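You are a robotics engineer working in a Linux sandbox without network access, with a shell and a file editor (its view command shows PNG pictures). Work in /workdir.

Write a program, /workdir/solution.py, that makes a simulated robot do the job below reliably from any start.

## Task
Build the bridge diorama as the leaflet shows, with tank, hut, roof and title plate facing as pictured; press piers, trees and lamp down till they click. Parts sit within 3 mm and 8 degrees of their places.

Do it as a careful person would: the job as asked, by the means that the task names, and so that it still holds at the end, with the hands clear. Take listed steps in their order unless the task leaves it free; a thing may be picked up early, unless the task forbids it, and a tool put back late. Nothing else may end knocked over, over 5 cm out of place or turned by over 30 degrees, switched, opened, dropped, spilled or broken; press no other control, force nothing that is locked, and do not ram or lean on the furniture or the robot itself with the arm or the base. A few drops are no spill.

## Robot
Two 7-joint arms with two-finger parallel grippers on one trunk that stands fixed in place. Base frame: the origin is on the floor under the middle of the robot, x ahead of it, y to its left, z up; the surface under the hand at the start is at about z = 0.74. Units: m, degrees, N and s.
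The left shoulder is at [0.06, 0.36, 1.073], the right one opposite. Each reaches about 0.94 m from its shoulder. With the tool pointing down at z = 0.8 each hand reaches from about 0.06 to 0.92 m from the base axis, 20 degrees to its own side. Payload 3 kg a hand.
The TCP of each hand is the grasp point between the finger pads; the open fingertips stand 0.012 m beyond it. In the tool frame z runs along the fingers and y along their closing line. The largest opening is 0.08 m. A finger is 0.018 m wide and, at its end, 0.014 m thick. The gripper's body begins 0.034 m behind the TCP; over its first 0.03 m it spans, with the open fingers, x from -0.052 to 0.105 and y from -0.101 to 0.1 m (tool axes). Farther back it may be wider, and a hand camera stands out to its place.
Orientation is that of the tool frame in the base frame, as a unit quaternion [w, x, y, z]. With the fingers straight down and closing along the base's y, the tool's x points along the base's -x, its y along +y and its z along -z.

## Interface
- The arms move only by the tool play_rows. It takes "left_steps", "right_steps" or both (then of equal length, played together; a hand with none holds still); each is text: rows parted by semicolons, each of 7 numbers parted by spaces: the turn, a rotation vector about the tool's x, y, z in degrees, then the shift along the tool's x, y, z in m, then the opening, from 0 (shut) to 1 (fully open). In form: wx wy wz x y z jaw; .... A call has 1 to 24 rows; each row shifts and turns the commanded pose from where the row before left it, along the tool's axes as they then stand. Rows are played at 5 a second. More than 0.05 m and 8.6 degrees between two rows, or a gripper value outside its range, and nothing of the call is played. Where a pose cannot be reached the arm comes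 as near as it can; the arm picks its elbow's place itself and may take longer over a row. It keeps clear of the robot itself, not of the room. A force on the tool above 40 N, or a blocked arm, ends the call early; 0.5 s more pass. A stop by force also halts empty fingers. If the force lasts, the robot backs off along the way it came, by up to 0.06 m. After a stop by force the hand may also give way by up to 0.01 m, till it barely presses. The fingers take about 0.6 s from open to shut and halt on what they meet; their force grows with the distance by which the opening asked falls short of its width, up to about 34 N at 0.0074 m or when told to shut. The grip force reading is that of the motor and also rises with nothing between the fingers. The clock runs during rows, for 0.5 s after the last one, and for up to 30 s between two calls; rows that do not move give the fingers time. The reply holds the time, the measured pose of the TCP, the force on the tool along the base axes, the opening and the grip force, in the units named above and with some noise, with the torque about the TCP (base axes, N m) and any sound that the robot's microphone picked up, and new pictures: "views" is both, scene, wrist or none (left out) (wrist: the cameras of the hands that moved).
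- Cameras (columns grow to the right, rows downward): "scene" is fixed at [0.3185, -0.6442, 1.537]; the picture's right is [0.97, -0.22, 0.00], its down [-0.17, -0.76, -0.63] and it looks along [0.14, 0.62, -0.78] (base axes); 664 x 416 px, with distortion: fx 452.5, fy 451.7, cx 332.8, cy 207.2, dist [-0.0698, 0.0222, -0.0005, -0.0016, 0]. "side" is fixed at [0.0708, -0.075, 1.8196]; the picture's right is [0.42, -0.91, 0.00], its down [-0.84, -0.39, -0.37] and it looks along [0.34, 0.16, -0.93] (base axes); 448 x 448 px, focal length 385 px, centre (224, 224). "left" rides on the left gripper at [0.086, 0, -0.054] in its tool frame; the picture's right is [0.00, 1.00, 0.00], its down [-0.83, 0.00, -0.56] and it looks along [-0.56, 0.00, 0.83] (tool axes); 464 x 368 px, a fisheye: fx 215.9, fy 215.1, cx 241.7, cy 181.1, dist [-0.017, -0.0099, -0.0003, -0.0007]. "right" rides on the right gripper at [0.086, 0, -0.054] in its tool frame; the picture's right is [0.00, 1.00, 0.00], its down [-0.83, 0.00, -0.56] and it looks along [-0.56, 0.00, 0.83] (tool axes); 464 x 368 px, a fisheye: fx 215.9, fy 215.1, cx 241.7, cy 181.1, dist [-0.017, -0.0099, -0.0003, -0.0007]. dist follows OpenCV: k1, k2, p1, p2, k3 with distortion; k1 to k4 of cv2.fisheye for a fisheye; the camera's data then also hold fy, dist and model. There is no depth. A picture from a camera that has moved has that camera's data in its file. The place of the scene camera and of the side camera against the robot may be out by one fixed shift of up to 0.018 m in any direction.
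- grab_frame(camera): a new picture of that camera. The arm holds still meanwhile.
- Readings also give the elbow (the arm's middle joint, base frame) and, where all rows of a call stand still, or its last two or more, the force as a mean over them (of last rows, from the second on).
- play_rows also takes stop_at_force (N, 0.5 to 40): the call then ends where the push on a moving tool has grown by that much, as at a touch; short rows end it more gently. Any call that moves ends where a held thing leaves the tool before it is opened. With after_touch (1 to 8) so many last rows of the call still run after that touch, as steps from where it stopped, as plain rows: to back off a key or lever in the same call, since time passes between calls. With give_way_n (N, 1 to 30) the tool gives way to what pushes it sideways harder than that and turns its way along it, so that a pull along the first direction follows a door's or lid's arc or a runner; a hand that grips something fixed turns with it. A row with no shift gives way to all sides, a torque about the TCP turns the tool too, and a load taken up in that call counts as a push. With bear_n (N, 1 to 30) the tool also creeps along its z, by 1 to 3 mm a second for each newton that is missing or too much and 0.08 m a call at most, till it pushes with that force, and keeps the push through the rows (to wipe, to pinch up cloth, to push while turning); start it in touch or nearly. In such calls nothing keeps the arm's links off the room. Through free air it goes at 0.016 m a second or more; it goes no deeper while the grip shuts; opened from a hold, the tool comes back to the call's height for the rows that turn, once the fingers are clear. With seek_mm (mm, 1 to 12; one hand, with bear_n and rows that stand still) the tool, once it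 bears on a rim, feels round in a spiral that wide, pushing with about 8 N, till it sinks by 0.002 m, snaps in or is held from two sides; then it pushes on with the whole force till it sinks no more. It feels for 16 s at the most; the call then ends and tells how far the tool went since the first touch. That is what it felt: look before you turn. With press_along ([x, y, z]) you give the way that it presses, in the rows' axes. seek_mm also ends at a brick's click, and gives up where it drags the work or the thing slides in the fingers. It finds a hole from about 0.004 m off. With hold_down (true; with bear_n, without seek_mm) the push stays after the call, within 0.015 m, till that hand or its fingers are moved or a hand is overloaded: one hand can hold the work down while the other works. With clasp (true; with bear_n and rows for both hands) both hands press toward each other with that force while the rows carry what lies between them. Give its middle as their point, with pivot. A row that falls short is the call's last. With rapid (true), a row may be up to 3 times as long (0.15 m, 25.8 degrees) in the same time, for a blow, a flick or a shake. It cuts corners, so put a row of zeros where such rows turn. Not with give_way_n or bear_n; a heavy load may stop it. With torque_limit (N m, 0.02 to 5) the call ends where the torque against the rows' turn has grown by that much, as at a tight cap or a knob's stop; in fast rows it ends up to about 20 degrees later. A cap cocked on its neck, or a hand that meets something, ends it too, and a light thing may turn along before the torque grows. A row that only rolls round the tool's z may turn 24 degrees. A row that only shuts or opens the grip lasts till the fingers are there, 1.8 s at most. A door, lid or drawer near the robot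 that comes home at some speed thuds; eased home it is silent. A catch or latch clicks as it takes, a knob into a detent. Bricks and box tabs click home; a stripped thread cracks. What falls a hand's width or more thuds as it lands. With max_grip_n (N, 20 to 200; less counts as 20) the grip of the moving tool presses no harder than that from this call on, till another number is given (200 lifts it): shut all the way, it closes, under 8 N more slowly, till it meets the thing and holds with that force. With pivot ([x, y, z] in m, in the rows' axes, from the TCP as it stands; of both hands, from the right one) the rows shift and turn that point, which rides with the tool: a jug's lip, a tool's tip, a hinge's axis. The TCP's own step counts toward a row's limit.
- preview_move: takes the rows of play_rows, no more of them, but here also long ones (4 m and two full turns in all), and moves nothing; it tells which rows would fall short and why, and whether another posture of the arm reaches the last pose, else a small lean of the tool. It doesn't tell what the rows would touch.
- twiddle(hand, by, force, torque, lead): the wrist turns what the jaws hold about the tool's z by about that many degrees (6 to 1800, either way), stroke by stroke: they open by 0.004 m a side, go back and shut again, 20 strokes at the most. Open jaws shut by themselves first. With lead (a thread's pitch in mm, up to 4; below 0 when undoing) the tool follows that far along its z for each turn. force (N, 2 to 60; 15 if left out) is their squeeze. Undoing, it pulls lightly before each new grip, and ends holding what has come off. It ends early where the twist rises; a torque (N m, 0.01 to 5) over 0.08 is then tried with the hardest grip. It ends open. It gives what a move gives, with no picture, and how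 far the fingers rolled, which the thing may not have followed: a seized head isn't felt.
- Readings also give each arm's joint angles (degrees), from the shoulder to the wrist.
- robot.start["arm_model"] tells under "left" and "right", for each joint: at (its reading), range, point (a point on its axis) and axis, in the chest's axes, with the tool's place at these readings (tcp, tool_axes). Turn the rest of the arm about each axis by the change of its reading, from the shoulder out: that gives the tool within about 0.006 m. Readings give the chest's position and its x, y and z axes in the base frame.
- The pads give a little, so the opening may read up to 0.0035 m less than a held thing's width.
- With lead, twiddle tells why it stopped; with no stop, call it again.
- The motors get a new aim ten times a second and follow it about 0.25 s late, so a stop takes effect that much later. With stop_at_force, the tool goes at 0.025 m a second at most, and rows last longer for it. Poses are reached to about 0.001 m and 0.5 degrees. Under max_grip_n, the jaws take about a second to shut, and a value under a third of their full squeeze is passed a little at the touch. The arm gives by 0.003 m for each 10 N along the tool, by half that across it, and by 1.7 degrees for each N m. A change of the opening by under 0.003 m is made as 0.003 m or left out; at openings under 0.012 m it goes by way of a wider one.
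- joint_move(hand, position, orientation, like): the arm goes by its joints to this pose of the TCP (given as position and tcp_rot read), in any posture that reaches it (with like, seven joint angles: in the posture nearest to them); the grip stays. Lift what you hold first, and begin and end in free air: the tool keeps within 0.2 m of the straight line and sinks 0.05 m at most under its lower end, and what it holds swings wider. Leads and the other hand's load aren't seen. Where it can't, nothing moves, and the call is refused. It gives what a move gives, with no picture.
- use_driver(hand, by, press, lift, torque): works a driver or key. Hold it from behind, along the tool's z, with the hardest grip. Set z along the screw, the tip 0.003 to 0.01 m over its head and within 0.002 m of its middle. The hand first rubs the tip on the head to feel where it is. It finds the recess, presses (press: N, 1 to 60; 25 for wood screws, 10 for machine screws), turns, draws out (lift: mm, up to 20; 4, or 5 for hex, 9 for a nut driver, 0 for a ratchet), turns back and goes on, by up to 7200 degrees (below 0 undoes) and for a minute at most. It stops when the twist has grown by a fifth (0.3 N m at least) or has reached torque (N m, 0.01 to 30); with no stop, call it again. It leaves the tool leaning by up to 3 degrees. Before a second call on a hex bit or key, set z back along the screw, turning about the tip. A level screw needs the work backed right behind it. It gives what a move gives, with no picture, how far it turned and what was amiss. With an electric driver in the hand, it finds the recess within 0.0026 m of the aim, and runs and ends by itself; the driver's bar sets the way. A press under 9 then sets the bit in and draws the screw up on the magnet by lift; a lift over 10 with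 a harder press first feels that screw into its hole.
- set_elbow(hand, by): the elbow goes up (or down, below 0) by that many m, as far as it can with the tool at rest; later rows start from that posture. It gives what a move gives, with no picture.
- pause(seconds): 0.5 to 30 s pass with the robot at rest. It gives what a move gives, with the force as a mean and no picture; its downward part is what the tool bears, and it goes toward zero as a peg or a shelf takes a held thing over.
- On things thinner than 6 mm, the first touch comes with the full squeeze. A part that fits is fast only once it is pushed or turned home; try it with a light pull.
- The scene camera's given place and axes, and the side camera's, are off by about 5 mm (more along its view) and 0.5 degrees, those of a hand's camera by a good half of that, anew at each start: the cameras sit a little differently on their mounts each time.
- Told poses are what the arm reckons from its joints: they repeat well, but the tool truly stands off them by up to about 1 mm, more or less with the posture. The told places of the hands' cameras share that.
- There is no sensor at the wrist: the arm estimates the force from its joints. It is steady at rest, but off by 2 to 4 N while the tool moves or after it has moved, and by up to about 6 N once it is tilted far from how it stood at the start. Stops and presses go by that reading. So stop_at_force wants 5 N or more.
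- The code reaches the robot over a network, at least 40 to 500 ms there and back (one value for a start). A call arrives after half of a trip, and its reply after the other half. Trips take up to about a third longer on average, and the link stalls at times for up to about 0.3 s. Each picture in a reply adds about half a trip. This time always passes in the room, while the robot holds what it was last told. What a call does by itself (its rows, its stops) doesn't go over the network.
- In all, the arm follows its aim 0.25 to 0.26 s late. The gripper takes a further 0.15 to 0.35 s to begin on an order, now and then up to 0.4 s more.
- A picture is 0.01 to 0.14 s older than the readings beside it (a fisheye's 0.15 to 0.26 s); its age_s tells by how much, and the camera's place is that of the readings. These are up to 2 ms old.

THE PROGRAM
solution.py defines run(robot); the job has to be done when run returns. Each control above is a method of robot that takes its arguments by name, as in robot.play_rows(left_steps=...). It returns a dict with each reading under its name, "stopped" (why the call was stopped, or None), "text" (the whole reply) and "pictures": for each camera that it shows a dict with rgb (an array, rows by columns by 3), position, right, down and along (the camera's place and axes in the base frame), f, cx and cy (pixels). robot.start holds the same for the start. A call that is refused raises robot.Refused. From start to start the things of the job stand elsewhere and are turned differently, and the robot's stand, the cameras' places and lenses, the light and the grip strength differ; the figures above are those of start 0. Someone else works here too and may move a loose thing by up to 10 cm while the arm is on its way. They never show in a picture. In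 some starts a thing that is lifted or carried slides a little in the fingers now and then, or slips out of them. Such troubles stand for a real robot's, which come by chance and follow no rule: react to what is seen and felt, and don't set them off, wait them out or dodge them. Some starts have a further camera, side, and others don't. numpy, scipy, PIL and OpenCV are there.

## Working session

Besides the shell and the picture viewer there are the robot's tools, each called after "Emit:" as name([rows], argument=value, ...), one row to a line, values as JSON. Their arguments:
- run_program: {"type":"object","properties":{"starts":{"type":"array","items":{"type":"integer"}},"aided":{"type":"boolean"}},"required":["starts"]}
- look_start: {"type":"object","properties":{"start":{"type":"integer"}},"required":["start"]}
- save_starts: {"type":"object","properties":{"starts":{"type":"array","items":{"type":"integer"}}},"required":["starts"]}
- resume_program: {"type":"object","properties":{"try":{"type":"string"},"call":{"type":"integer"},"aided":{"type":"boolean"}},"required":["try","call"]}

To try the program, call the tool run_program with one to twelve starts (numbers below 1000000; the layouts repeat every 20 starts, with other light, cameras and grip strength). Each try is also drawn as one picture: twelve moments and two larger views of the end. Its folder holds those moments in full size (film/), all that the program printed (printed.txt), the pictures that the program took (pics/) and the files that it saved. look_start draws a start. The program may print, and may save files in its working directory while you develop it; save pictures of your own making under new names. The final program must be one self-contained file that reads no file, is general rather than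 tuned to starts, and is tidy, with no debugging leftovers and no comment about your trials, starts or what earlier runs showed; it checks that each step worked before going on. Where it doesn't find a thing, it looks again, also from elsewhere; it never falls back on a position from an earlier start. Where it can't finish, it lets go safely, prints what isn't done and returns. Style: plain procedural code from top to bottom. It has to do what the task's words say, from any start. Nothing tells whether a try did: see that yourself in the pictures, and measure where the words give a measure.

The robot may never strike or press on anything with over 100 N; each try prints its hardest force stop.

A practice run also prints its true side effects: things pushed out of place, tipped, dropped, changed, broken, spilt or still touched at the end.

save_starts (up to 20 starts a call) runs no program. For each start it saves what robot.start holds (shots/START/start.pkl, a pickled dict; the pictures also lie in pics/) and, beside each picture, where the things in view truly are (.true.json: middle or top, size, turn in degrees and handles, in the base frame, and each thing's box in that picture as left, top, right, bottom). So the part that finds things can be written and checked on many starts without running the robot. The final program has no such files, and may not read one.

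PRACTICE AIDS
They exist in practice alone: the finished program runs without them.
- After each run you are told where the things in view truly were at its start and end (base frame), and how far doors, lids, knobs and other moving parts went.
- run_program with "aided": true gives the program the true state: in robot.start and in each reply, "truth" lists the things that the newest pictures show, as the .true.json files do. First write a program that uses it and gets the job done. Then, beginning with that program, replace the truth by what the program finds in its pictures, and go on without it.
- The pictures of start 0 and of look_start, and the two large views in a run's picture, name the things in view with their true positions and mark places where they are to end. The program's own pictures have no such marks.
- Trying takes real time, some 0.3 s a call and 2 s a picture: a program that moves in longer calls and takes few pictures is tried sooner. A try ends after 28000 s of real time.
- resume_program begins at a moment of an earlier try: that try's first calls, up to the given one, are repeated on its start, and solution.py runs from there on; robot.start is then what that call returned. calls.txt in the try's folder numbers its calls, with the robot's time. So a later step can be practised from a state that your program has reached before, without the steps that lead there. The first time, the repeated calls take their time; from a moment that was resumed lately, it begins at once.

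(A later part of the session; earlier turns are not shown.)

```bash
cd /workdir; ls; ls src; wc -l src/*; cat mk.sh; ls -d */ | head -50
```

```text
__pycache__
dev
mk.sh
mont.py
pics
runs
shots
solution.py
src
src_bak1
src_bak2
src_bak3
src_bak4
src_bak5
start0
tmp
tools_truth.py
00_head.py
10_geometry.py
20_models.py
30_camera.py
32_fit.py
34_find.py
40_arm.py
45_look.py
50_plan.py
60_handle.py
70_job.py
    26 src/00_head.py
   124 src/10_geometry.py
   123 src/20_models.py
    99 src/30_camera.py
   100 src/32_fit.py
   364 src/34_find.py
   275 src/40_arm.py
   253 src/45_look.py
   358 src/50_plan.py
   238 src/60_handle.py
   138 src/70_job.py
  2098 total
#!/bin/bash
cd /workdir
case "$1" in final) cat src/*.py;; drops) cat src/*.py dev/debug.py dev/drops.py;; *) cat src/*.py dev/debug.py;; esac > solution.py
python3 -m py_compile solution.py && python3 -m pyflakes solution.py 2>/dev/null | head
__pycache__/
dev/
pics/
runs/
shots/
src/
src_bak1/
src_bak2/
src_bak3/
src_bak4/
src_bak5/
start0/
tmp/
```

```bash
cd /workdir; cat src/70_job*
```

```text
# ---------------------------------------------------------------- the job

MOST_MOVES, MOST_SETBACKS = 30, 10
# A fit to pictures that show next to nothing of a thing fails with a numerical error.
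SETBACKS = (Trouble, ValueError, IndexError)


def next_part(kind, seat):
    """The part to work on for a seat: one that is under way, else the nearest; looks for it if need be."""
    loose = [part for part in loose_parts() if part.kind == kind]
    loose = loose or [part for part in [look_for(kind, sweep())] if part]
    if not loose:
        raise Trouble(f"a {kind} is not to be seen")
    goal = (world.base.pose @ seat)[:3, 3]
    return min(loose, key=lambda part: (not part.hand, not part.handled, math.dist(middle_of(part), goal)))


def make_room(part, seat):
    """Helps a part that cannot go on: puts it down, looks at it anew or clears a loose part out of its way."""
    skin = SHAPES[part.kind].skin
    needed = cKDTree(np.r_[apply(part.pose, skin), apply(world.base.pose @ seat, skin)])
    room, name = min([(needed.query(apply(thing.pose, SHAPES[thing.kind].skin))[0].min(), thing.name)
                      for thing in loose_parts() if thing is not part], default=(FAR, None))
    if part.hand:
        advance(part, None)
    elif not part.examined or room > 0.04:
        part.lost = True
        raise Trouble(f"no hand can bring the {part.kind} to its place")
    elif world.things[name].lost:
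        hunt(world.things[name])
    else:
        advance(world.things[name], None)


def advance(part, seat):
    """Makes a part's next move toward its seat or, without a seat, out of the way."""
    part.handled = True
    if part.lost:
        hunt(part)
    if not part.hand:
        unclutter(part)
    ending, pick_up, put = plan_move(part, None if seat is None else world.base.pose @ seat)
    if not ending and seat is None:
        raise Trouble(f"no hand can move the {part.kind} aside")
    if not ending:
        make_room(part, seat)
    elif ending == "drag":
        drag(part, pick_up, put)
    elif not part.hand and not pick(part, pick_up):
        part.misses += 1
        part.lost = part.misses % 3 == 0
    elif ending == "insert":
        insert(part, seat, put)
    elif ending == "pass":
        hand_over(part, put)
    else:
        lay(part, put, any_way=ending == "aside")


def fill_seat(kind, seat):
    """Moves a part, in as many moves as it takes, until it sits at a seat; returns it if it does."""
    setbacks = 0
    for _ in range(MOST_MOVES):
        world.doubt = max(0, setbacks - 1)
        try:
            part = next_part(kind, seat)
            held = next((thing for thing in loose_parts() if thing.hand), part)
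            advance(held, seat if held is part else None)
            if part.seat is not None:
                return part
        except SETBACKS as trouble:
            recover(trouble)
            setbacks += 1
            if setbacks == MOST_SETBACKS:
                break
    return None


def clear_surroundings():
    """Moves those parts to free places that the growing diorama would box in."""
    world.doubt = 0
    for part in loose_parts():
        for _ in range(4):
            try:
                if not (part.hand or gets_boxed_in(part)):
                    break
                advance(part, None)
            except SETBACKS as trouble:
                recover(trouble)


def build(fitted):
    """Goes through the leaflet's steps, looks the work over and does again what is amiss."""
    for _ in range(3):
        for number, (kind, *place) in enumerate(STEPS):
            if kind in TALL and not fitted[number]:
                clear_surroundings()
            fitted[number] = fitted[number] or fill_seat(kind, shift(*place))
            if not fitted[number]:
                return
        views = look_over()
        for number, part in reversed(list(enumerate(fitted))):
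            proven = part.clicked or (part.kind in BEARING and fitted[number + 1])
            if not proven and not sits_right(part, views):
                fitted[number] = None
        if all(fitted):
            return


def clear_hands():
    """Puts down what a hand still holds and folds both arms away."""
    for hand in HANDS:
        part = arms[hand].load
        put = part and set_aside(part, ways_to_pick(part, [], []))[2]
        if put:
            lay(part, put, any_way=True)
    for hand in HANDS:
        park(hand)


def run(robot):
    set_up(robot)
    fitted = [None] * len(STEPS)
    try:
        survey()
        build(fitted)
    except SETBACKS as trouble:
        print(f"Stopped: {trouble}.")
    for _ in range(3):
        try:
            clear_hands()
            break
        except SETBACKS as trouble:
            recover(trouble)
    undone = [kind for part, (kind, *_) in zip(fitted, STEPS) if not part]
    undone += [f"the click of a {part.kind}" for part in fitted if part and part.kind in CLICKING and not part.clicked]
    print("Not done: " + ", ".join(undone) if undone else "The diorama is built.")
```

```bash
cd /workdir; cat src/00_head.py src/10_geometry.py src/20_models.py src/30_camera.py src/32_fit.py
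```

```text
"""Builds the bridge diorama with two arms and their hand cameras."""
import math
from itertools import product
from types import SimpleNamespace as Record

import cv2
import numpy as np
from scipy import ndimage
from scipy.sparse.csgraph import dijkstra
from scipy.spatial import ConvexHull, cKDTree
from scipy.spatial.transform import Rotation

MM = 0.001
FAR = 9.0
TABLE = 0.74
WORKSPACE = 1.02
HANDS = ("left", "right")
SIDE = {"left": 1, "right": -1}
DOWN = np.diag([-1.0, 1.0, -1.0, 1.0])

world = Record()
arms = {}


class Trouble(Exception):
    """A step did not go as planned."""

# ---------------------------------------------------------------- geometry

def unit(v):
    v = np.asarray(v, float)
    return v / np.linalg.norm(v, axis=-1, keepdims=True)


def frame(position=(0, 0, 0), axes=np.eye(3)):
    T = np.eye(4)
    T[:3, :3], T[:3, 3] = axes, position
    return T


def shift(x=0, y=0, z=0):
    """A translation, given in mm."""
    return frame(np.array([x, y, z]) * MM)


def turn(axis, degrees):
    vector = np.eye(3)["xyz".index(axis)] * math.radians(degrees)
    return frame(axes=cv2.Rodrigues(vector)[0])


def twist(v):
    """The small motion with shift v[:3] and rotation vector v[3:]."""
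    return frame(v[:3], cv2.Rodrigues(np.array(v[3:6], float))[0])


def inv(T):
    return frame(-T[:3, :3].T @ T[:3, 3], T[:3, :3].T)


def apply(T, points):
    return np.asarray(points) @ T[:3, :3].T + T[:3, 3]


def rotvec(T):
    skew = (T[..., (2, 0, 1), (1, 2, 0)] - T[..., (1, 2, 0), (2, 0, 1)]) / 2 + 1e-12
    sine = np.linalg.norm(skew, axis=-1, keepdims=True) + 1e-30
    return skew / sine * np.arctan2(sine, (T[..., (0, 1, 2), (0, 1, 2)].sum(-1, keepdims=True) - 1) / 2)


def apart(A, B):
    """Distance in mm and angle in degrees between two poses."""
    D = inv(A) @ B
    return np.linalg.norm(D[:3, 3]) / MM, math.degrees(np.linalg.norm(rotvec(D)))


def on_table(x, y, yaw=0):
    return frame((x, y, TABLE)) @ turn("z", yaw)


def box(x0, x1, y0, y1, z0, z1):
    return [(x, y, z) for x in (x0, x1) for y in (y0, y1) for z in (z0, z1)]


def prism(axis, start, end, outline):
    """A convex outline drawn out along one axis."""
    return [np.insert(corner, "xyz".index(axis), at) for at in (start, end)
            for corner in np.array(outline, float)]


def lathe(outline, x=0, y=0, sides=16):
    """A convex outline of (radius, height) turned about an upright axis."""
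    return [(x + r * math.cos(a), y + r * math.sin(a), z) for r, z in outline
            for a in np.arange(sides) * 2 * math.pi / sides]


def make_shape(solids, spacing=4):
    """Planes, edges and surface points of a union of convex (material, corners in mm)."""
    planes, first, edges, corners, skin = [], [], [], [], []
    for _, points in solids:
        points = np.array(points, float) * MM
        hull = ConvexHull(points)
        alike = np.abs(hull.equations[:, None] - hull.equations).max(2) < 1e-5
        kept, face = np.unique(alike.argmax(1), return_inverse=True)
        face, known = face + len(planes), sum(map(len, corners))
        for i, triangle in enumerate(hull.simplices):
            edges += [(*(np.delete(triangle, j) + known), face[i], face[other])
                      for j, other in enumerate(hull.neighbors[i]) if face[i] < face[other]]
            a, b, c = points[triangle]
            n = int(np.ptp(points[triangle], axis=0).max() / (spacing * MM)) + 2
            s, t = np.tril_indices(n + 1)
            skin.append(a + np.outer(s - t, b - a) / n + np.outer(t, c - a) / n)
        first.append(len(planes))
        planes += list(hull.equations[kept])
        corners.append(points)
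    skin = np.concatenate(skin)
    skin = skin[np.unique(np.round(skin / (0.7 * spacing * MM)), axis=0, return_index=True)[1]]
    planes, vertices = np.array(planes), np.concatenate(corners)
    owner = np.repeat(np.arange(len(first)), np.diff(first + [len(planes)]))
    materials = [solids[i][0].split()[0 if up > 0.9 else -1] for i, up in zip(owner, planes[:, 2])]
    return Record(normals=planes[:, :3], offsets=planes[:, 3], first=np.array(first), owner=owner,
                  edges=np.array(edges), vertices=vertices, solids=corners, skin=skin,
                  materials=np.array([MATERIALS.index(name) for name in materials]),
                  middle=(vertices.min(0) + vertices.max(0)) / 2,
                  radius=np.linalg.norm(np.ptp(vertices, axis=0)) / 2)


def stable_attitudes(shape):
    """The attitudes in which a shape lies still on a table."""
    planes = np.unique(ConvexHull(shape.vertices).equations.round(5), axis=0)
    depths = -(planes[:, :3] @ shape.skin.mean(0) + planes[:, 3])
    steady = (depths / np.maximum(planes[:, :3] @ planes[:, :3].T, 1e-6)).min(1) > depths - 1e-6
    return [frame(axes=Rotation.align_vectors((0, 0, -1), normal)[0].as_matrix()) for normal in planes[steady, :3]]


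def outside(shape, points):
    """How far each point lies outside each solid of a shape, at least."""
    return np.maximum.reduceat(points @ shape.normals.T + shape.offsets, shape.first, axis=1)


def cast(shape, origin, directions):
    """Range and face of the first hit of each ray on a shape; FAR and -1 for a miss."""
    slope = directions @ shape.normals.T
    slope[np.abs(slope) < 1e-9] = 1e-9
    crossing = -(shape.normals @ origin + shape.offsets) / slope
    entries = np.where(slope < 0, crossing, -FAR)
    enter = np.maximum.reduceat(entries, shape.first, axis=1)
    leave = np.minimum.reduceat(np.where(slope > 0, crossing, FAR), shape.first, axis=1)
    enter = np.where((enter < leave) & (enter > 0), enter, FAR)
    face = np.where(shape.owner == enter.argmin(1)[:, None], entries, -FAR).argmax(1)
    return enter.min(1), np.where(enter.min(1) < FAR, face, -1)

# ---------------------------------------------------------------- the kit

# Warmth, greenness and log brightness against the table; spread of hue and of brightness.
COLOURS = {
    "table": (0.0, 0.0, 0.0, 0.0, 0.25),
    "plinth": (0.115, -0.017, -1.4, 0.008, 0.3),
    "soil": (0.093, 0.017, -1.0, 0.006, 0.3),
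    "water": (-0.185, 0.046, -0.6, 0.008, 0.35),
    "grass": (0.126, 0.152, -0.55, 0.012, 0.3),
    "road": (0.155, 0.022, -0.35, 0.002, 0.3),
    "stone": (0.042, 0.01, -0.45, 0.002, 0.45),
    "lug": (0.042, 0.01, -0.7, 0.002, 0.45),
    "peg": (0.045, 0.02, -0.2, 0.012, 0.4),
    "wood": (0.198, 0.004, -0.65, 0.003, 0.35),
    "steel": (0.3, -0.112, -1.0, 0.004, 0.35),
    "olive": (0.089, 0.076, -1.05, 0.015, 0.35),
    "barrel": (0.07, 0.062, -0.65, 0.008, 0.3),
    "brass": (0.335, 0.072, -0.65, 0.006, 0.4),
    "wall": (0.067, 0.017, -0.65, 0.003, 0.55),
    "door": (-0.2, -0.021, -1.3, 0.006, 0.35),
    "glass": (-0.035, 0.003, -1.4, 0.008, 0.3),
    "tile": (0.33, -0.12, -0.8, 0.004, 0.35),
    "iron": (-0.005, 0.0, -1.35, 0.003, 0.22),
    "glow": (0.13, 0.035, -0.2, 0.006, 0.3),
    "bark": (0.128, -0.006, -1.35, 0.005, 0.35),
    "leaves": (0.077, 0.204, -1.0, 0.008, 0.35),
    "paper": (0.025, 0.01, -0.2, 0.005, 0.3),
    "ink": (0.06, 0.05, -1.1, 0.08, 0.2),
    "robot": (0.004, 0.006, -0.8, 0.003, 0.6),
}
MATERIALS = list(COLOURS)
PALETTE = np.array(list(COLOURS.values()), np.float32)
BOTH = (-1, 1)
PEGS = [(102, -46), (-108, -56), (-122, 58)]


def fence(material, x, y, half_x, half_y, wall, z0, z1):
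    """Four walls round a rectangle."""
    return ([(material, box(x + s * half_x, x + s * (half_x + wall), y - half_y - wall, y + half_y + wall, z0, z1))
             for s in BOTH] +
            [(material, box(x - half_x - wall, x + half_x + wall, y + s * half_y, y + s * (half_y + wall), z0, z1))
             for s in BOTH])


def strut(x0, x1):
    return prism("y", -2, 2, [(x0 - 1.5, 5), (x0 + 1.5, 5), (x1 + 1.5, 31), (x1 - 1.5, 31)])


def printed(outline):
    """A picture on the leaflet's leaning face, given across it and up it."""
    return "ink", [(u, v / 2 - 96.5 - proud, v * 0.866) for u, v in outline for proud in (-1, 0.3)]


SOLIDS = {
    "leaflet": [("paper", prism("x", -210, 210, [(-96.5, 0), (56.5, 265), (60, 265), (96.5, 0)])),
                printed([(38, 10), (165, 10), (165, 78), (38, 78)]),
                printed([(-160, 30), (-67, 11), (-45, 43), (-58, 55), (-139, 71)])],
    "base": [("plinth", box(-162, 162, -88, 88, 2.7, 12)), ("plinth", box(-145, 145, -70, 70, 0, 2.7)),
             ("water", box(-76.8, 76.8, -84, 84, 12, 12.7)), ("stone", box(105.7, 134.3, 42.7, 71.3, 42, 47))]
    + [("grass on soil", box(76.8 * s, 158 * s, 27.8 * t, 84 * t, 12, 42)) for s in BOTH for t in BOTH]
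    + [("road on soil", box(76.8 * s, 158 * s, -27.8, 27.8, 12, 42)) for s in BOTH]
    + fence("stone", -40, 0, 10.7, 44.8, 2.7, 12, 18.8) + fence("stone", 40, 0, 10.7, 44.8, 2.7, 12, 18.8)
    + fence("plinth", 0, -72, 38.3, 7.3, 2.9, 12, 18.7)
    + [("peg", lathe([(3, 42), (3, 49), (2, 51)], x, y, 8)) for x, y in PEGS],
    "pier": [("stone", box(-10, 10, -44, 44, 0, 20))]
    + [("lug", box(-10, 10, a * s, b * s, 20, 26)) for s in BOTH for a, b in ((28.6, 31.6), (40.6, 44))],
    "deck": [("wood", box(-75, 75, -28, 28, 0, 8))] + [("wood", box(-75, 75, 25.3 * s, 28 * s, 8, 10.6)) for s in BOTH],
    "truss": [("steel", box(-75, 75, -4, 4, 0, 7)), ("steel", box(-52, 52, -2.5, 2.5, 29.2, 33.7))]
    + [("steel", strut(a * s, b * s)) for s in BOTH for a, b in ((73.5, 49), (24.5, 49), (24.5, 0))],
    "tank": [("olive", [(x, y * s, z) for s in BOTH for x, y, z in (
                 (-55, 23.6, 0), (23.7, 23.6, 0), (-66.4, 25, 13.6), (-64.3, 25, 19), (29.6, 25, 15.6),
                 (16.6, 25, 19), (37, 17.5, 13.8))]),
             ("olive", [(x, y * s, z) for s in BOTH for x, y, z in (
                 (-38, 13.6, 18), (-23, 19.4, 18), (-5.5, 18, 18), (5, 5, 18),
                 (-34, 12.6, 32.2), (-21, 16.2, 32.2), (-3.4, 15.2, 32.2), (6, 5.4, 32.2))]),
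             ("barrel", box(0, 67, -1.05, 1.05, 26.7, 28.8))],
    "plate": [("brass", prism("x", -38, 38, [(7, 0), (-7, 0), (-7, 6), (-2, 18.7), (7, 18.7)]))],
    "hut": fence("wall", 0, 0, 15, 15, 3, 0, 34)
    + [("door", box(-12, -1, -18.1, -17, 0, 26)), ("glass", box(4, 13, -18.1, -17, 14, 25))]
    + [("glass", box(17 * s, 18.1 * s, -7, 7, 14, 25)) for s in BOTH],
    "roof": [("tile", prism("x", -21, 21, [(-22.2, 7), (22.2, 7), (22.2, 10), (0, 23.2), (-22.2, 10)])),
             ("wall", box(-14.5, 14.5, -14.5, 14.5, 0, 7))],
    "tree": [("bark", lathe([(12, 0), (12, 3)])), ("bark", lathe([(6.2, 3), (6.2, 10), (3.6, 14.5)], sides=8)),
             ("bark", lathe([(3.6, 14.5), (3.6, 21)], sides=8)),
             ("leaves", lathe([(8.3, 21), (13.2, 27), (14, 35), (14, 53), (11.9, 63), (8.7, 71), (2.4, 79)], sides=12))],
    "lamp": [("iron", lathe([(10, 0), (10, 3)])), ("iron", lathe([(7, 3), (7, 15), (2.8, 19)], sides=12)),
             ("iron", lathe([(2.8, 19), (1.95, 52)], sides=8)), ("glow", lathe([(2.9, 52), (5.1, 62)], sides=12)),
             ("iron", lathe([(7.2, 62), (7.2, 62.6), (0.3, 67)], sides=12))],
    "finger": [("robot", box(-10.5, 10.5, -1, 16, -9, 13.5)), ("robot", box(-13, 13, 4, 28, -50, -6))],
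}
SHAPES = {kind: make_shape(solids, {"leaflet": 10, "base": 5}.get(kind, 3)) for kind, solids in SOLIDS.items()}

# The materials that a thing is recognised by.
LOOKS = {"base": "grass road water soil", "leaflet": "ink", "deck": "wood", "tank": "olive barrel", "roof": "tile",
         "truss": "steel", "plate": "brass", "tree": "leaves bark", "pier": "stone lug",
         "hut": "wall door glass", "lamp": "iron glow"}
FIXTURES = ("base", "leaflet")
UPRIGHT = np.eye(4)
# The ways that a thing usually rests on the table.
USUAL_RESTS = {"pier": [UPRIGHT, turn("y", 90)], "tree": [UPRIGHT, turn("y", 88)], "lamp": [UPRIGHT, turn("y", 92.7)]}
# Turns that leave a part the same, and those that leave it only nearly the same.
SYMMETRY = {"pier": 2, "deck": 2, "truss": 2, "roof": 2, "tree": 12, "lamp": 12}
LOOKALIKES = {"hut": [turn("z", 90), turn("z", 180), turn("z", 270)], "plate": [turn("z", 180)],
              "tank": [shift(-29) @ turn("z", 180)], "pier": [shift(z=20) @ turn("x", 180)]}
# Further turns about its middle that leave a part nearly the same, and may have happened if it fell.
TUMBLES = {"hut": [turn("x", 90), turn("x", 180), turn("x", 270), turn("y", 90), turn("y", 270)],
           "plate": [turn("x", angle) for angle in range(45, 360, 45)],
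           "pier": [turn("y", 90)], "deck": [turn("x", 180)]}
# Plank joints and lettering: the edges (y, z) of the band that bears them and the strokes' places along x.
MARKS = {"deck": ((-18, 8), (18, 8), range(-63, 64, 6)),
         "plate": ((-5.6, 9.6), (-3.4, 15.1),
                   (-31.7, -29.2, -19, -18.5, -13.7, -11.5, -6.2, -1, 1.7, 8, 11.5, 16.7, 22.7, 25.7, 31.2))}

# The leaflet's steps: each part with its place on the base (mm), facing as its model does.
STEPS = [("pier", -40, 0, 14), ("pier", 40, 0, 14), ("deck", 0, 0, 34), ("tank", 7, 0, 42),
         ("truss", 0, 36, 34), ("truss", 0, -36, 34), ("plate", 0, -72, 13.8), ("hut", 120, 57, 42),
         ("roof", 120, 57, 69), ("lamp", 102, -46, 42), ("tree", -108, -56, 42), ("tree", -122, 58, 42)]
CLICKING = ("pier", "tree", "lamp")
# Parts that bear the next one, which could not sit right without them.
BEARING = ("deck", "hut")
# Parts with which the diorama grows tall enough to stand in the hand's way.
TALL = ("tank", "hut")

# ---------------------------------------------------------------- pictures

def told_camera(picture):
    axes = np.array([picture["right"], picture["down"], picture["along"]]).T
    return frame(picture["position"], Rotation.from_matrix(axes).as_matrix())


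def make_view(hand, picture):
    """A hand camera's picture with the tool pose that it was taken from."""
    tool = told_camera(picture) @ inv(arms[hand].told_mount)
    tool[:3, 3] = world.reading[hand + "_position"]
    angles = np.linspace(0, 1.5, 600)
    return Record(hand=hand, tool=tool, gap=world.reading[hand + "_finger_gap"] / MM,
                  rgb=cv2.GaussianBlur(picture["rgb"].astype(np.float32), (0, 0), 0.6), angles=angles,
                  radii=angles * np.polyval([*picture["dist"][::-1], 1], angles ** 2),
                  focal=np.array([picture["f"], picture["fy"]]), centre=np.array([picture["cx"], picture["cy"]]))


def camera(view):
    return view.tool @ arms[view.hand].mount


def to_pixels(view, local):
    """Pixels of points given in the camera's axes."""
    across = np.hypot(local[..., 0], local[..., 1]) + 1e-12
    radius = np.interp(np.arctan2(across, local[..., 2]), view.angles, view.radii)
    return local[..., :2] * (radius / across)[..., None] * view.focal + view.centre


def project(view, points):
    return to_pixels(view, apply(inv(camera(view)), points))


def rays(view, pixels):
    flat = (pixels - view.centre) / view.focal
    radius = np.linalg.norm(flat, axis=-1, keepdims=True) + 1e-12
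    angle = np.interp(radius, view.radii, view.angles)
    return np.concatenate([flat / radius * np.sin(angle), np.cos(angle)], -1) @ camera(view)[:3, :3].T


def on_level(view, directions, height=TABLE):
    """Where rays from the camera meet a level plane."""
    eye = camera(view)[:3, 3]
    return eye + unit(directions) * ((height - eye[2]) / np.minimum(unit(directions)[..., 2:], -0.05))


def usable(view, pixels):
    """Whether pixels lie within the lens's circle and above the gripper's body."""
    u, v = pixels[..., 0], pixels[..., 1]
    return ((np.linalg.norm(pixels - view.centre, axis=-1) < 1.02 * view.focal[0]) & (v > 3)
            & (v < view.centre[1] + 0.56 * view.focal[1]) & (u > 3) & (u < view.rgb.shape[1] - 4))


def sample(image, pixels):
    return cv2.remap(image, pixels.astype(np.float32), None, cv2.INTER_LINEAR)


def tones(view, rgb):
    """Warmth, greenness and log brightness of colours, the table being plain white."""
    red, green, blue = np.moveaxis(rgb / arms[view.hand].white + 0.03, -1, 0)
    total = red + green + blue
    return (red - blue) / total, (2 * green - red - blue) / total / 1.7, np.log(total / 3)


def likeness(tone, material):
    """How much tones look like a material (an index, or one for each), from 0 to 1."""
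    warmth, greenness, brightness, hue_spread, brightness_spread = np.moveaxis(PALETTE[material], -1, 0)
    strength = np.hypot(warmth, greenness) + 1e-6
    hue = np.arctan2(greenness, warmth)
    noise = 0.0035 * np.exp(-0.7 * tone[2]) + hue_spread
    along = (tone[0] * np.cos(hue) + tone[1] * np.sin(hue) - strength) / (noise + 0.14 * strength)
    across = (tone[1] * np.cos(hue) - tone[0] * np.sin(hue)) / (noise + 0.03 * strength)
    misfit = along ** 2 + across ** 2 + ((tone[2] - brightness) / brightness_spread) ** 2
    return 1 / (1 + (misfit / 9) ** 3)


def fingers(view):
    return [Record(kind="finger", pose=view.tool @ turn("z", angle) @ shift(y=view.gap / 2)) for angle in (0, 180)]


def trace(view, pixels, things):
    """Range, material, surface normal and index of the thing (or -1) that each pixel should show."""
    eye, directions = camera(view)[:3, 3], rays(view, pixels)
    reach = np.linalg.norm(on_level(view, directions, TABLE - 2 * MM) - eye, axis=1)
    material, index = np.zeros(len(pixels), int), np.full(len(pixels), -1)
    normal = np.tile([0.0, 0.0, 1.0], (len(pixels), 1))
    for i, thing in enumerate(things):
        shape = SHAPES[thing.kind]
        off_line = np.linalg.norm(np.cross(directions, apply(thing.pose, shape.middle) - eye), axis=1)
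        near = np.flatnonzero(off_line < shape.radius)
        if len(near):
            distance, face = cast(shape, apply(inv(thing.pose), eye), directions[near] @ thing.pose[:3, :3])
            first = (distance < reach[near]) & (face >= 0)
            near, face = near[first], face[first]
            reach[near], index[near] = distance[first], i
            material[near] = shape.materials[face]
            normal[near] = shape.normals[face] @ thing.pose[:3, :3].T
    return reach, material, normal, index

# ---------------------------------------------------------------- fitting models to edges

# How far a fit may be expected to shift (m) and turn (rad) a thing, along and about three axes.
ON_TABLE = np.array([0.02, 0.02, 1e-6, 1e-6, 1e-6, 0.3])
IN_FINGERS = np.array([0.0003, 0.0015, 0.002, 0.005, 0.005, 0.01])
IN_SEAT = np.array([0.0003, 0.0003, 0.0003, 1e-6, 1e-6, 0.005])
ANY_WAY = np.array([0.003, 0.003, 0.003, 0.06, 0.06, 0.06])
FALLEN = np.array([0.005, 0.005, 0.005, 0.2, 0.2, 0.2])


def scene_for(view, thing):
    """The thing, then the fingers and all else that may hide it or lie behind it."""
    return [thing] + fingers(view) + others(thing)


def edge_points(view, thing):
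    """Points on the thing's visible edges, their pixels and normals, and the materials on both sides."""
    shape, eye = SHAPES[thing.kind], camera(view)[:3, 3]
    facing = shape.normals @ apply(inv(thing.pose), eye) + shape.offsets > 0
    start, end, left, right = shape.edges.T
    sharp = (shape.normals[left] * shape.normals[right]).sum(1) < 0.65
    shown = (facing[left] != facing[right]) | (facing[left] & sharp)
    start, end = apply(thing.pose, shape.vertices[start[shown]]), apply(thing.pose, shape.vertices[end[shown]])
    spacing = 2 + 25 * shape.radius
    counts = np.round(np.linalg.norm(project(view, start) - project(view, end), axis=1) / spacing).astype(int)
    edge = np.repeat(np.arange(len(counts)), counts)
    share = (np.arange(len(edge)) - (np.cumsum(counts) - counts)[edge] + 0.5) / counts[edge]
    points = start[edge] + (end - start)[edge] * share[:, None]
    pixels = project(view, points)
    normals = unit(project(view, points + (end - start)[edge] * 1e-3) - pixels)[:, ::-1] * (-1, 1)
    probes = pixels + normals * np.array([0, -0.3, 0.3])[:, None, None]
    reach, material, surface, _ = (np.array(np.split(found, 3)) for found in
                                   trace(view, probes.reshape(-1, 2), scene_for(view, thing)))
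    real = ((material[1] != material[2]) | ((surface[1] * surface[2]).sum(1) < 0.65)
            | (np.abs(reach[1] - reach[2]) > 4 * MM))
    keep = real & usable(view, pixels) & (reach[0] > np.linalg.norm(points - eye, axis=1) - 0.3 * MM)
    return points[keep], pixels[keep], normals[keep], material[1:, keep]


def edge_misfit(view, thing, reach):
    """Edge points, how their pixels follow them, how far off the pictured edges lie and how surely."""
    points, pixels, normals, sides = edge_points(view, thing)
    if not len(points):
        return points, points, np.zeros(0), np.zeros(0)
    steps = np.arange(-2 * reach - 4, 2 * reach + 5) / 2
    lines = pixels[:, None] + normals[:, None] * steps[:, None]
    rgb = 1 + sum(sample(view.rgb, lines + side * normals[:, None, ::-1] * (-1, 1)) for side in (-1, 0, 1)) / 3
    light = (rgb / arms[view.hand].white) ** 1.8
    change = ndimage.gaussian_filter1d(light / light.mean((1, 2), keepdims=True), 1.2, axis=1, order=1)
    contrast = np.sqrt(change.mean(2) ** 2 + 9 * change.var(2))
    tone = tones(view, rgb)
    before, after = likeness(tone, sides[0][:, None]), likeness(tone, sides[1][:, None])
    fitting = (0.2 + before[:, :-8]) * (0.2 + after[:, 8:]) / 1.44
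    reverse = (0.2 + after[:, :-8]) * (0.2 + before[:, 8:]) / 1.44
    fitting = fitting * np.minimum(1, 0.2 + fitting / reverse)
    low, middle, high = contrast[:, 3:-5], contrast[:, 4:-4], contrast[:, 5:-3]
    sure = ((middle >= low) & (middle > high)) * np.sqrt(fitting) * middle ** 2 / (middle ** 2 + 0.033 ** 2)
    best = np.arange(len(points)), (sure * np.exp(-(steps[4:-4] / reach) ** 2)).argmax(1)
    offsets = steps[4:-4][best[1]] + ((high - low) / np.maximum(2 * middle - low - high, 1e-9))[best].clip(-1, 1) / 4
    slopes = np.stack([((project(view, points + axis) - pixels) * normals).sum(1) for axis in np.eye(3) * 1e-5], 1)
    return points, slopes / 1e-5, offsets, sure[best] / (1 + (offsets / (0.35 * reach)) ** 2)


def lever(pivot, points, slopes):
    """How edge pixels follow the shifts and turns of a frame that carries the points."""
    return np.c_[slopes @ pivot[:3, :3], np.cross(points - pivot[:3, 3], slopes) @ pivot[:3, :3]]


def refine(thing, views, freedom=ON_TABLE, axes=np.eye(3), reaches=(10, 8, 6, 4, 3, 2, 2)):
    """Moves a thing's pose onto its pictured edges; returns the share of edges that are then met."""
    moved, met = np.zeros(6), []
    for reach in reaches:
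        pivot = frame(apply(thing.pose, SHAPES[thing.kind].middle), axes)
        stiffness, pull, met = np.diag(freedom ** -2.0), -moved / freedom ** 2, []
        for view in views:
            points, slopes, offsets, weights = edge_misfit(view, thing, reach)
            J = lever(pivot, points, slopes)
            stiffness, pull = stiffness + (J.T * weights) @ J, pull + (J.T * weights) @ offsets
            met += list(weights)
        step = np.linalg.solve(stiffness, pull)
        thing.pose, moved = pivot @ twist(step) @ inv(pivot) @ thing.pose, moved + step
    return sum(met) / max(len(met), 20)


def calibrate(base, views):
    """Fits the base's pose together with the places of the cameras on the hands."""
    freedom = np.r_[ON_TABLE, np.tile(np.repeat([0.004, 0.006], 3), 2)]
    moved = np.zeros(18)
    for reach in (10, 10, 8, 6, 4, 3, 2, 2, 2):
        stiffness, pull = np.diag(freedom ** -2.0), -moved / freedom ** 2
        for view in views:
            points, slopes, offsets, weights = edge_misfit(view, base, reach)
            by_camera = -lever(camera(view), points, slopes)
            J = np.hstack([lever(base.pose, points, slopes)] + [by_camera * (view.hand == hand) for hand in HANDS])
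            stiffness, pull = stiffness + (J.T * weights) @ J, pull + (J.T * weights) @ offsets
        step = np.linalg.solve(stiffness, pull)
        base.pose, moved = base.pose @ twist(step[:6]), moved + step
        for hand, change in zip(HANDS, step[6:].reshape(2, 6)):
            arms[hand].mount = arms[hand].mount @ twist(change)
```

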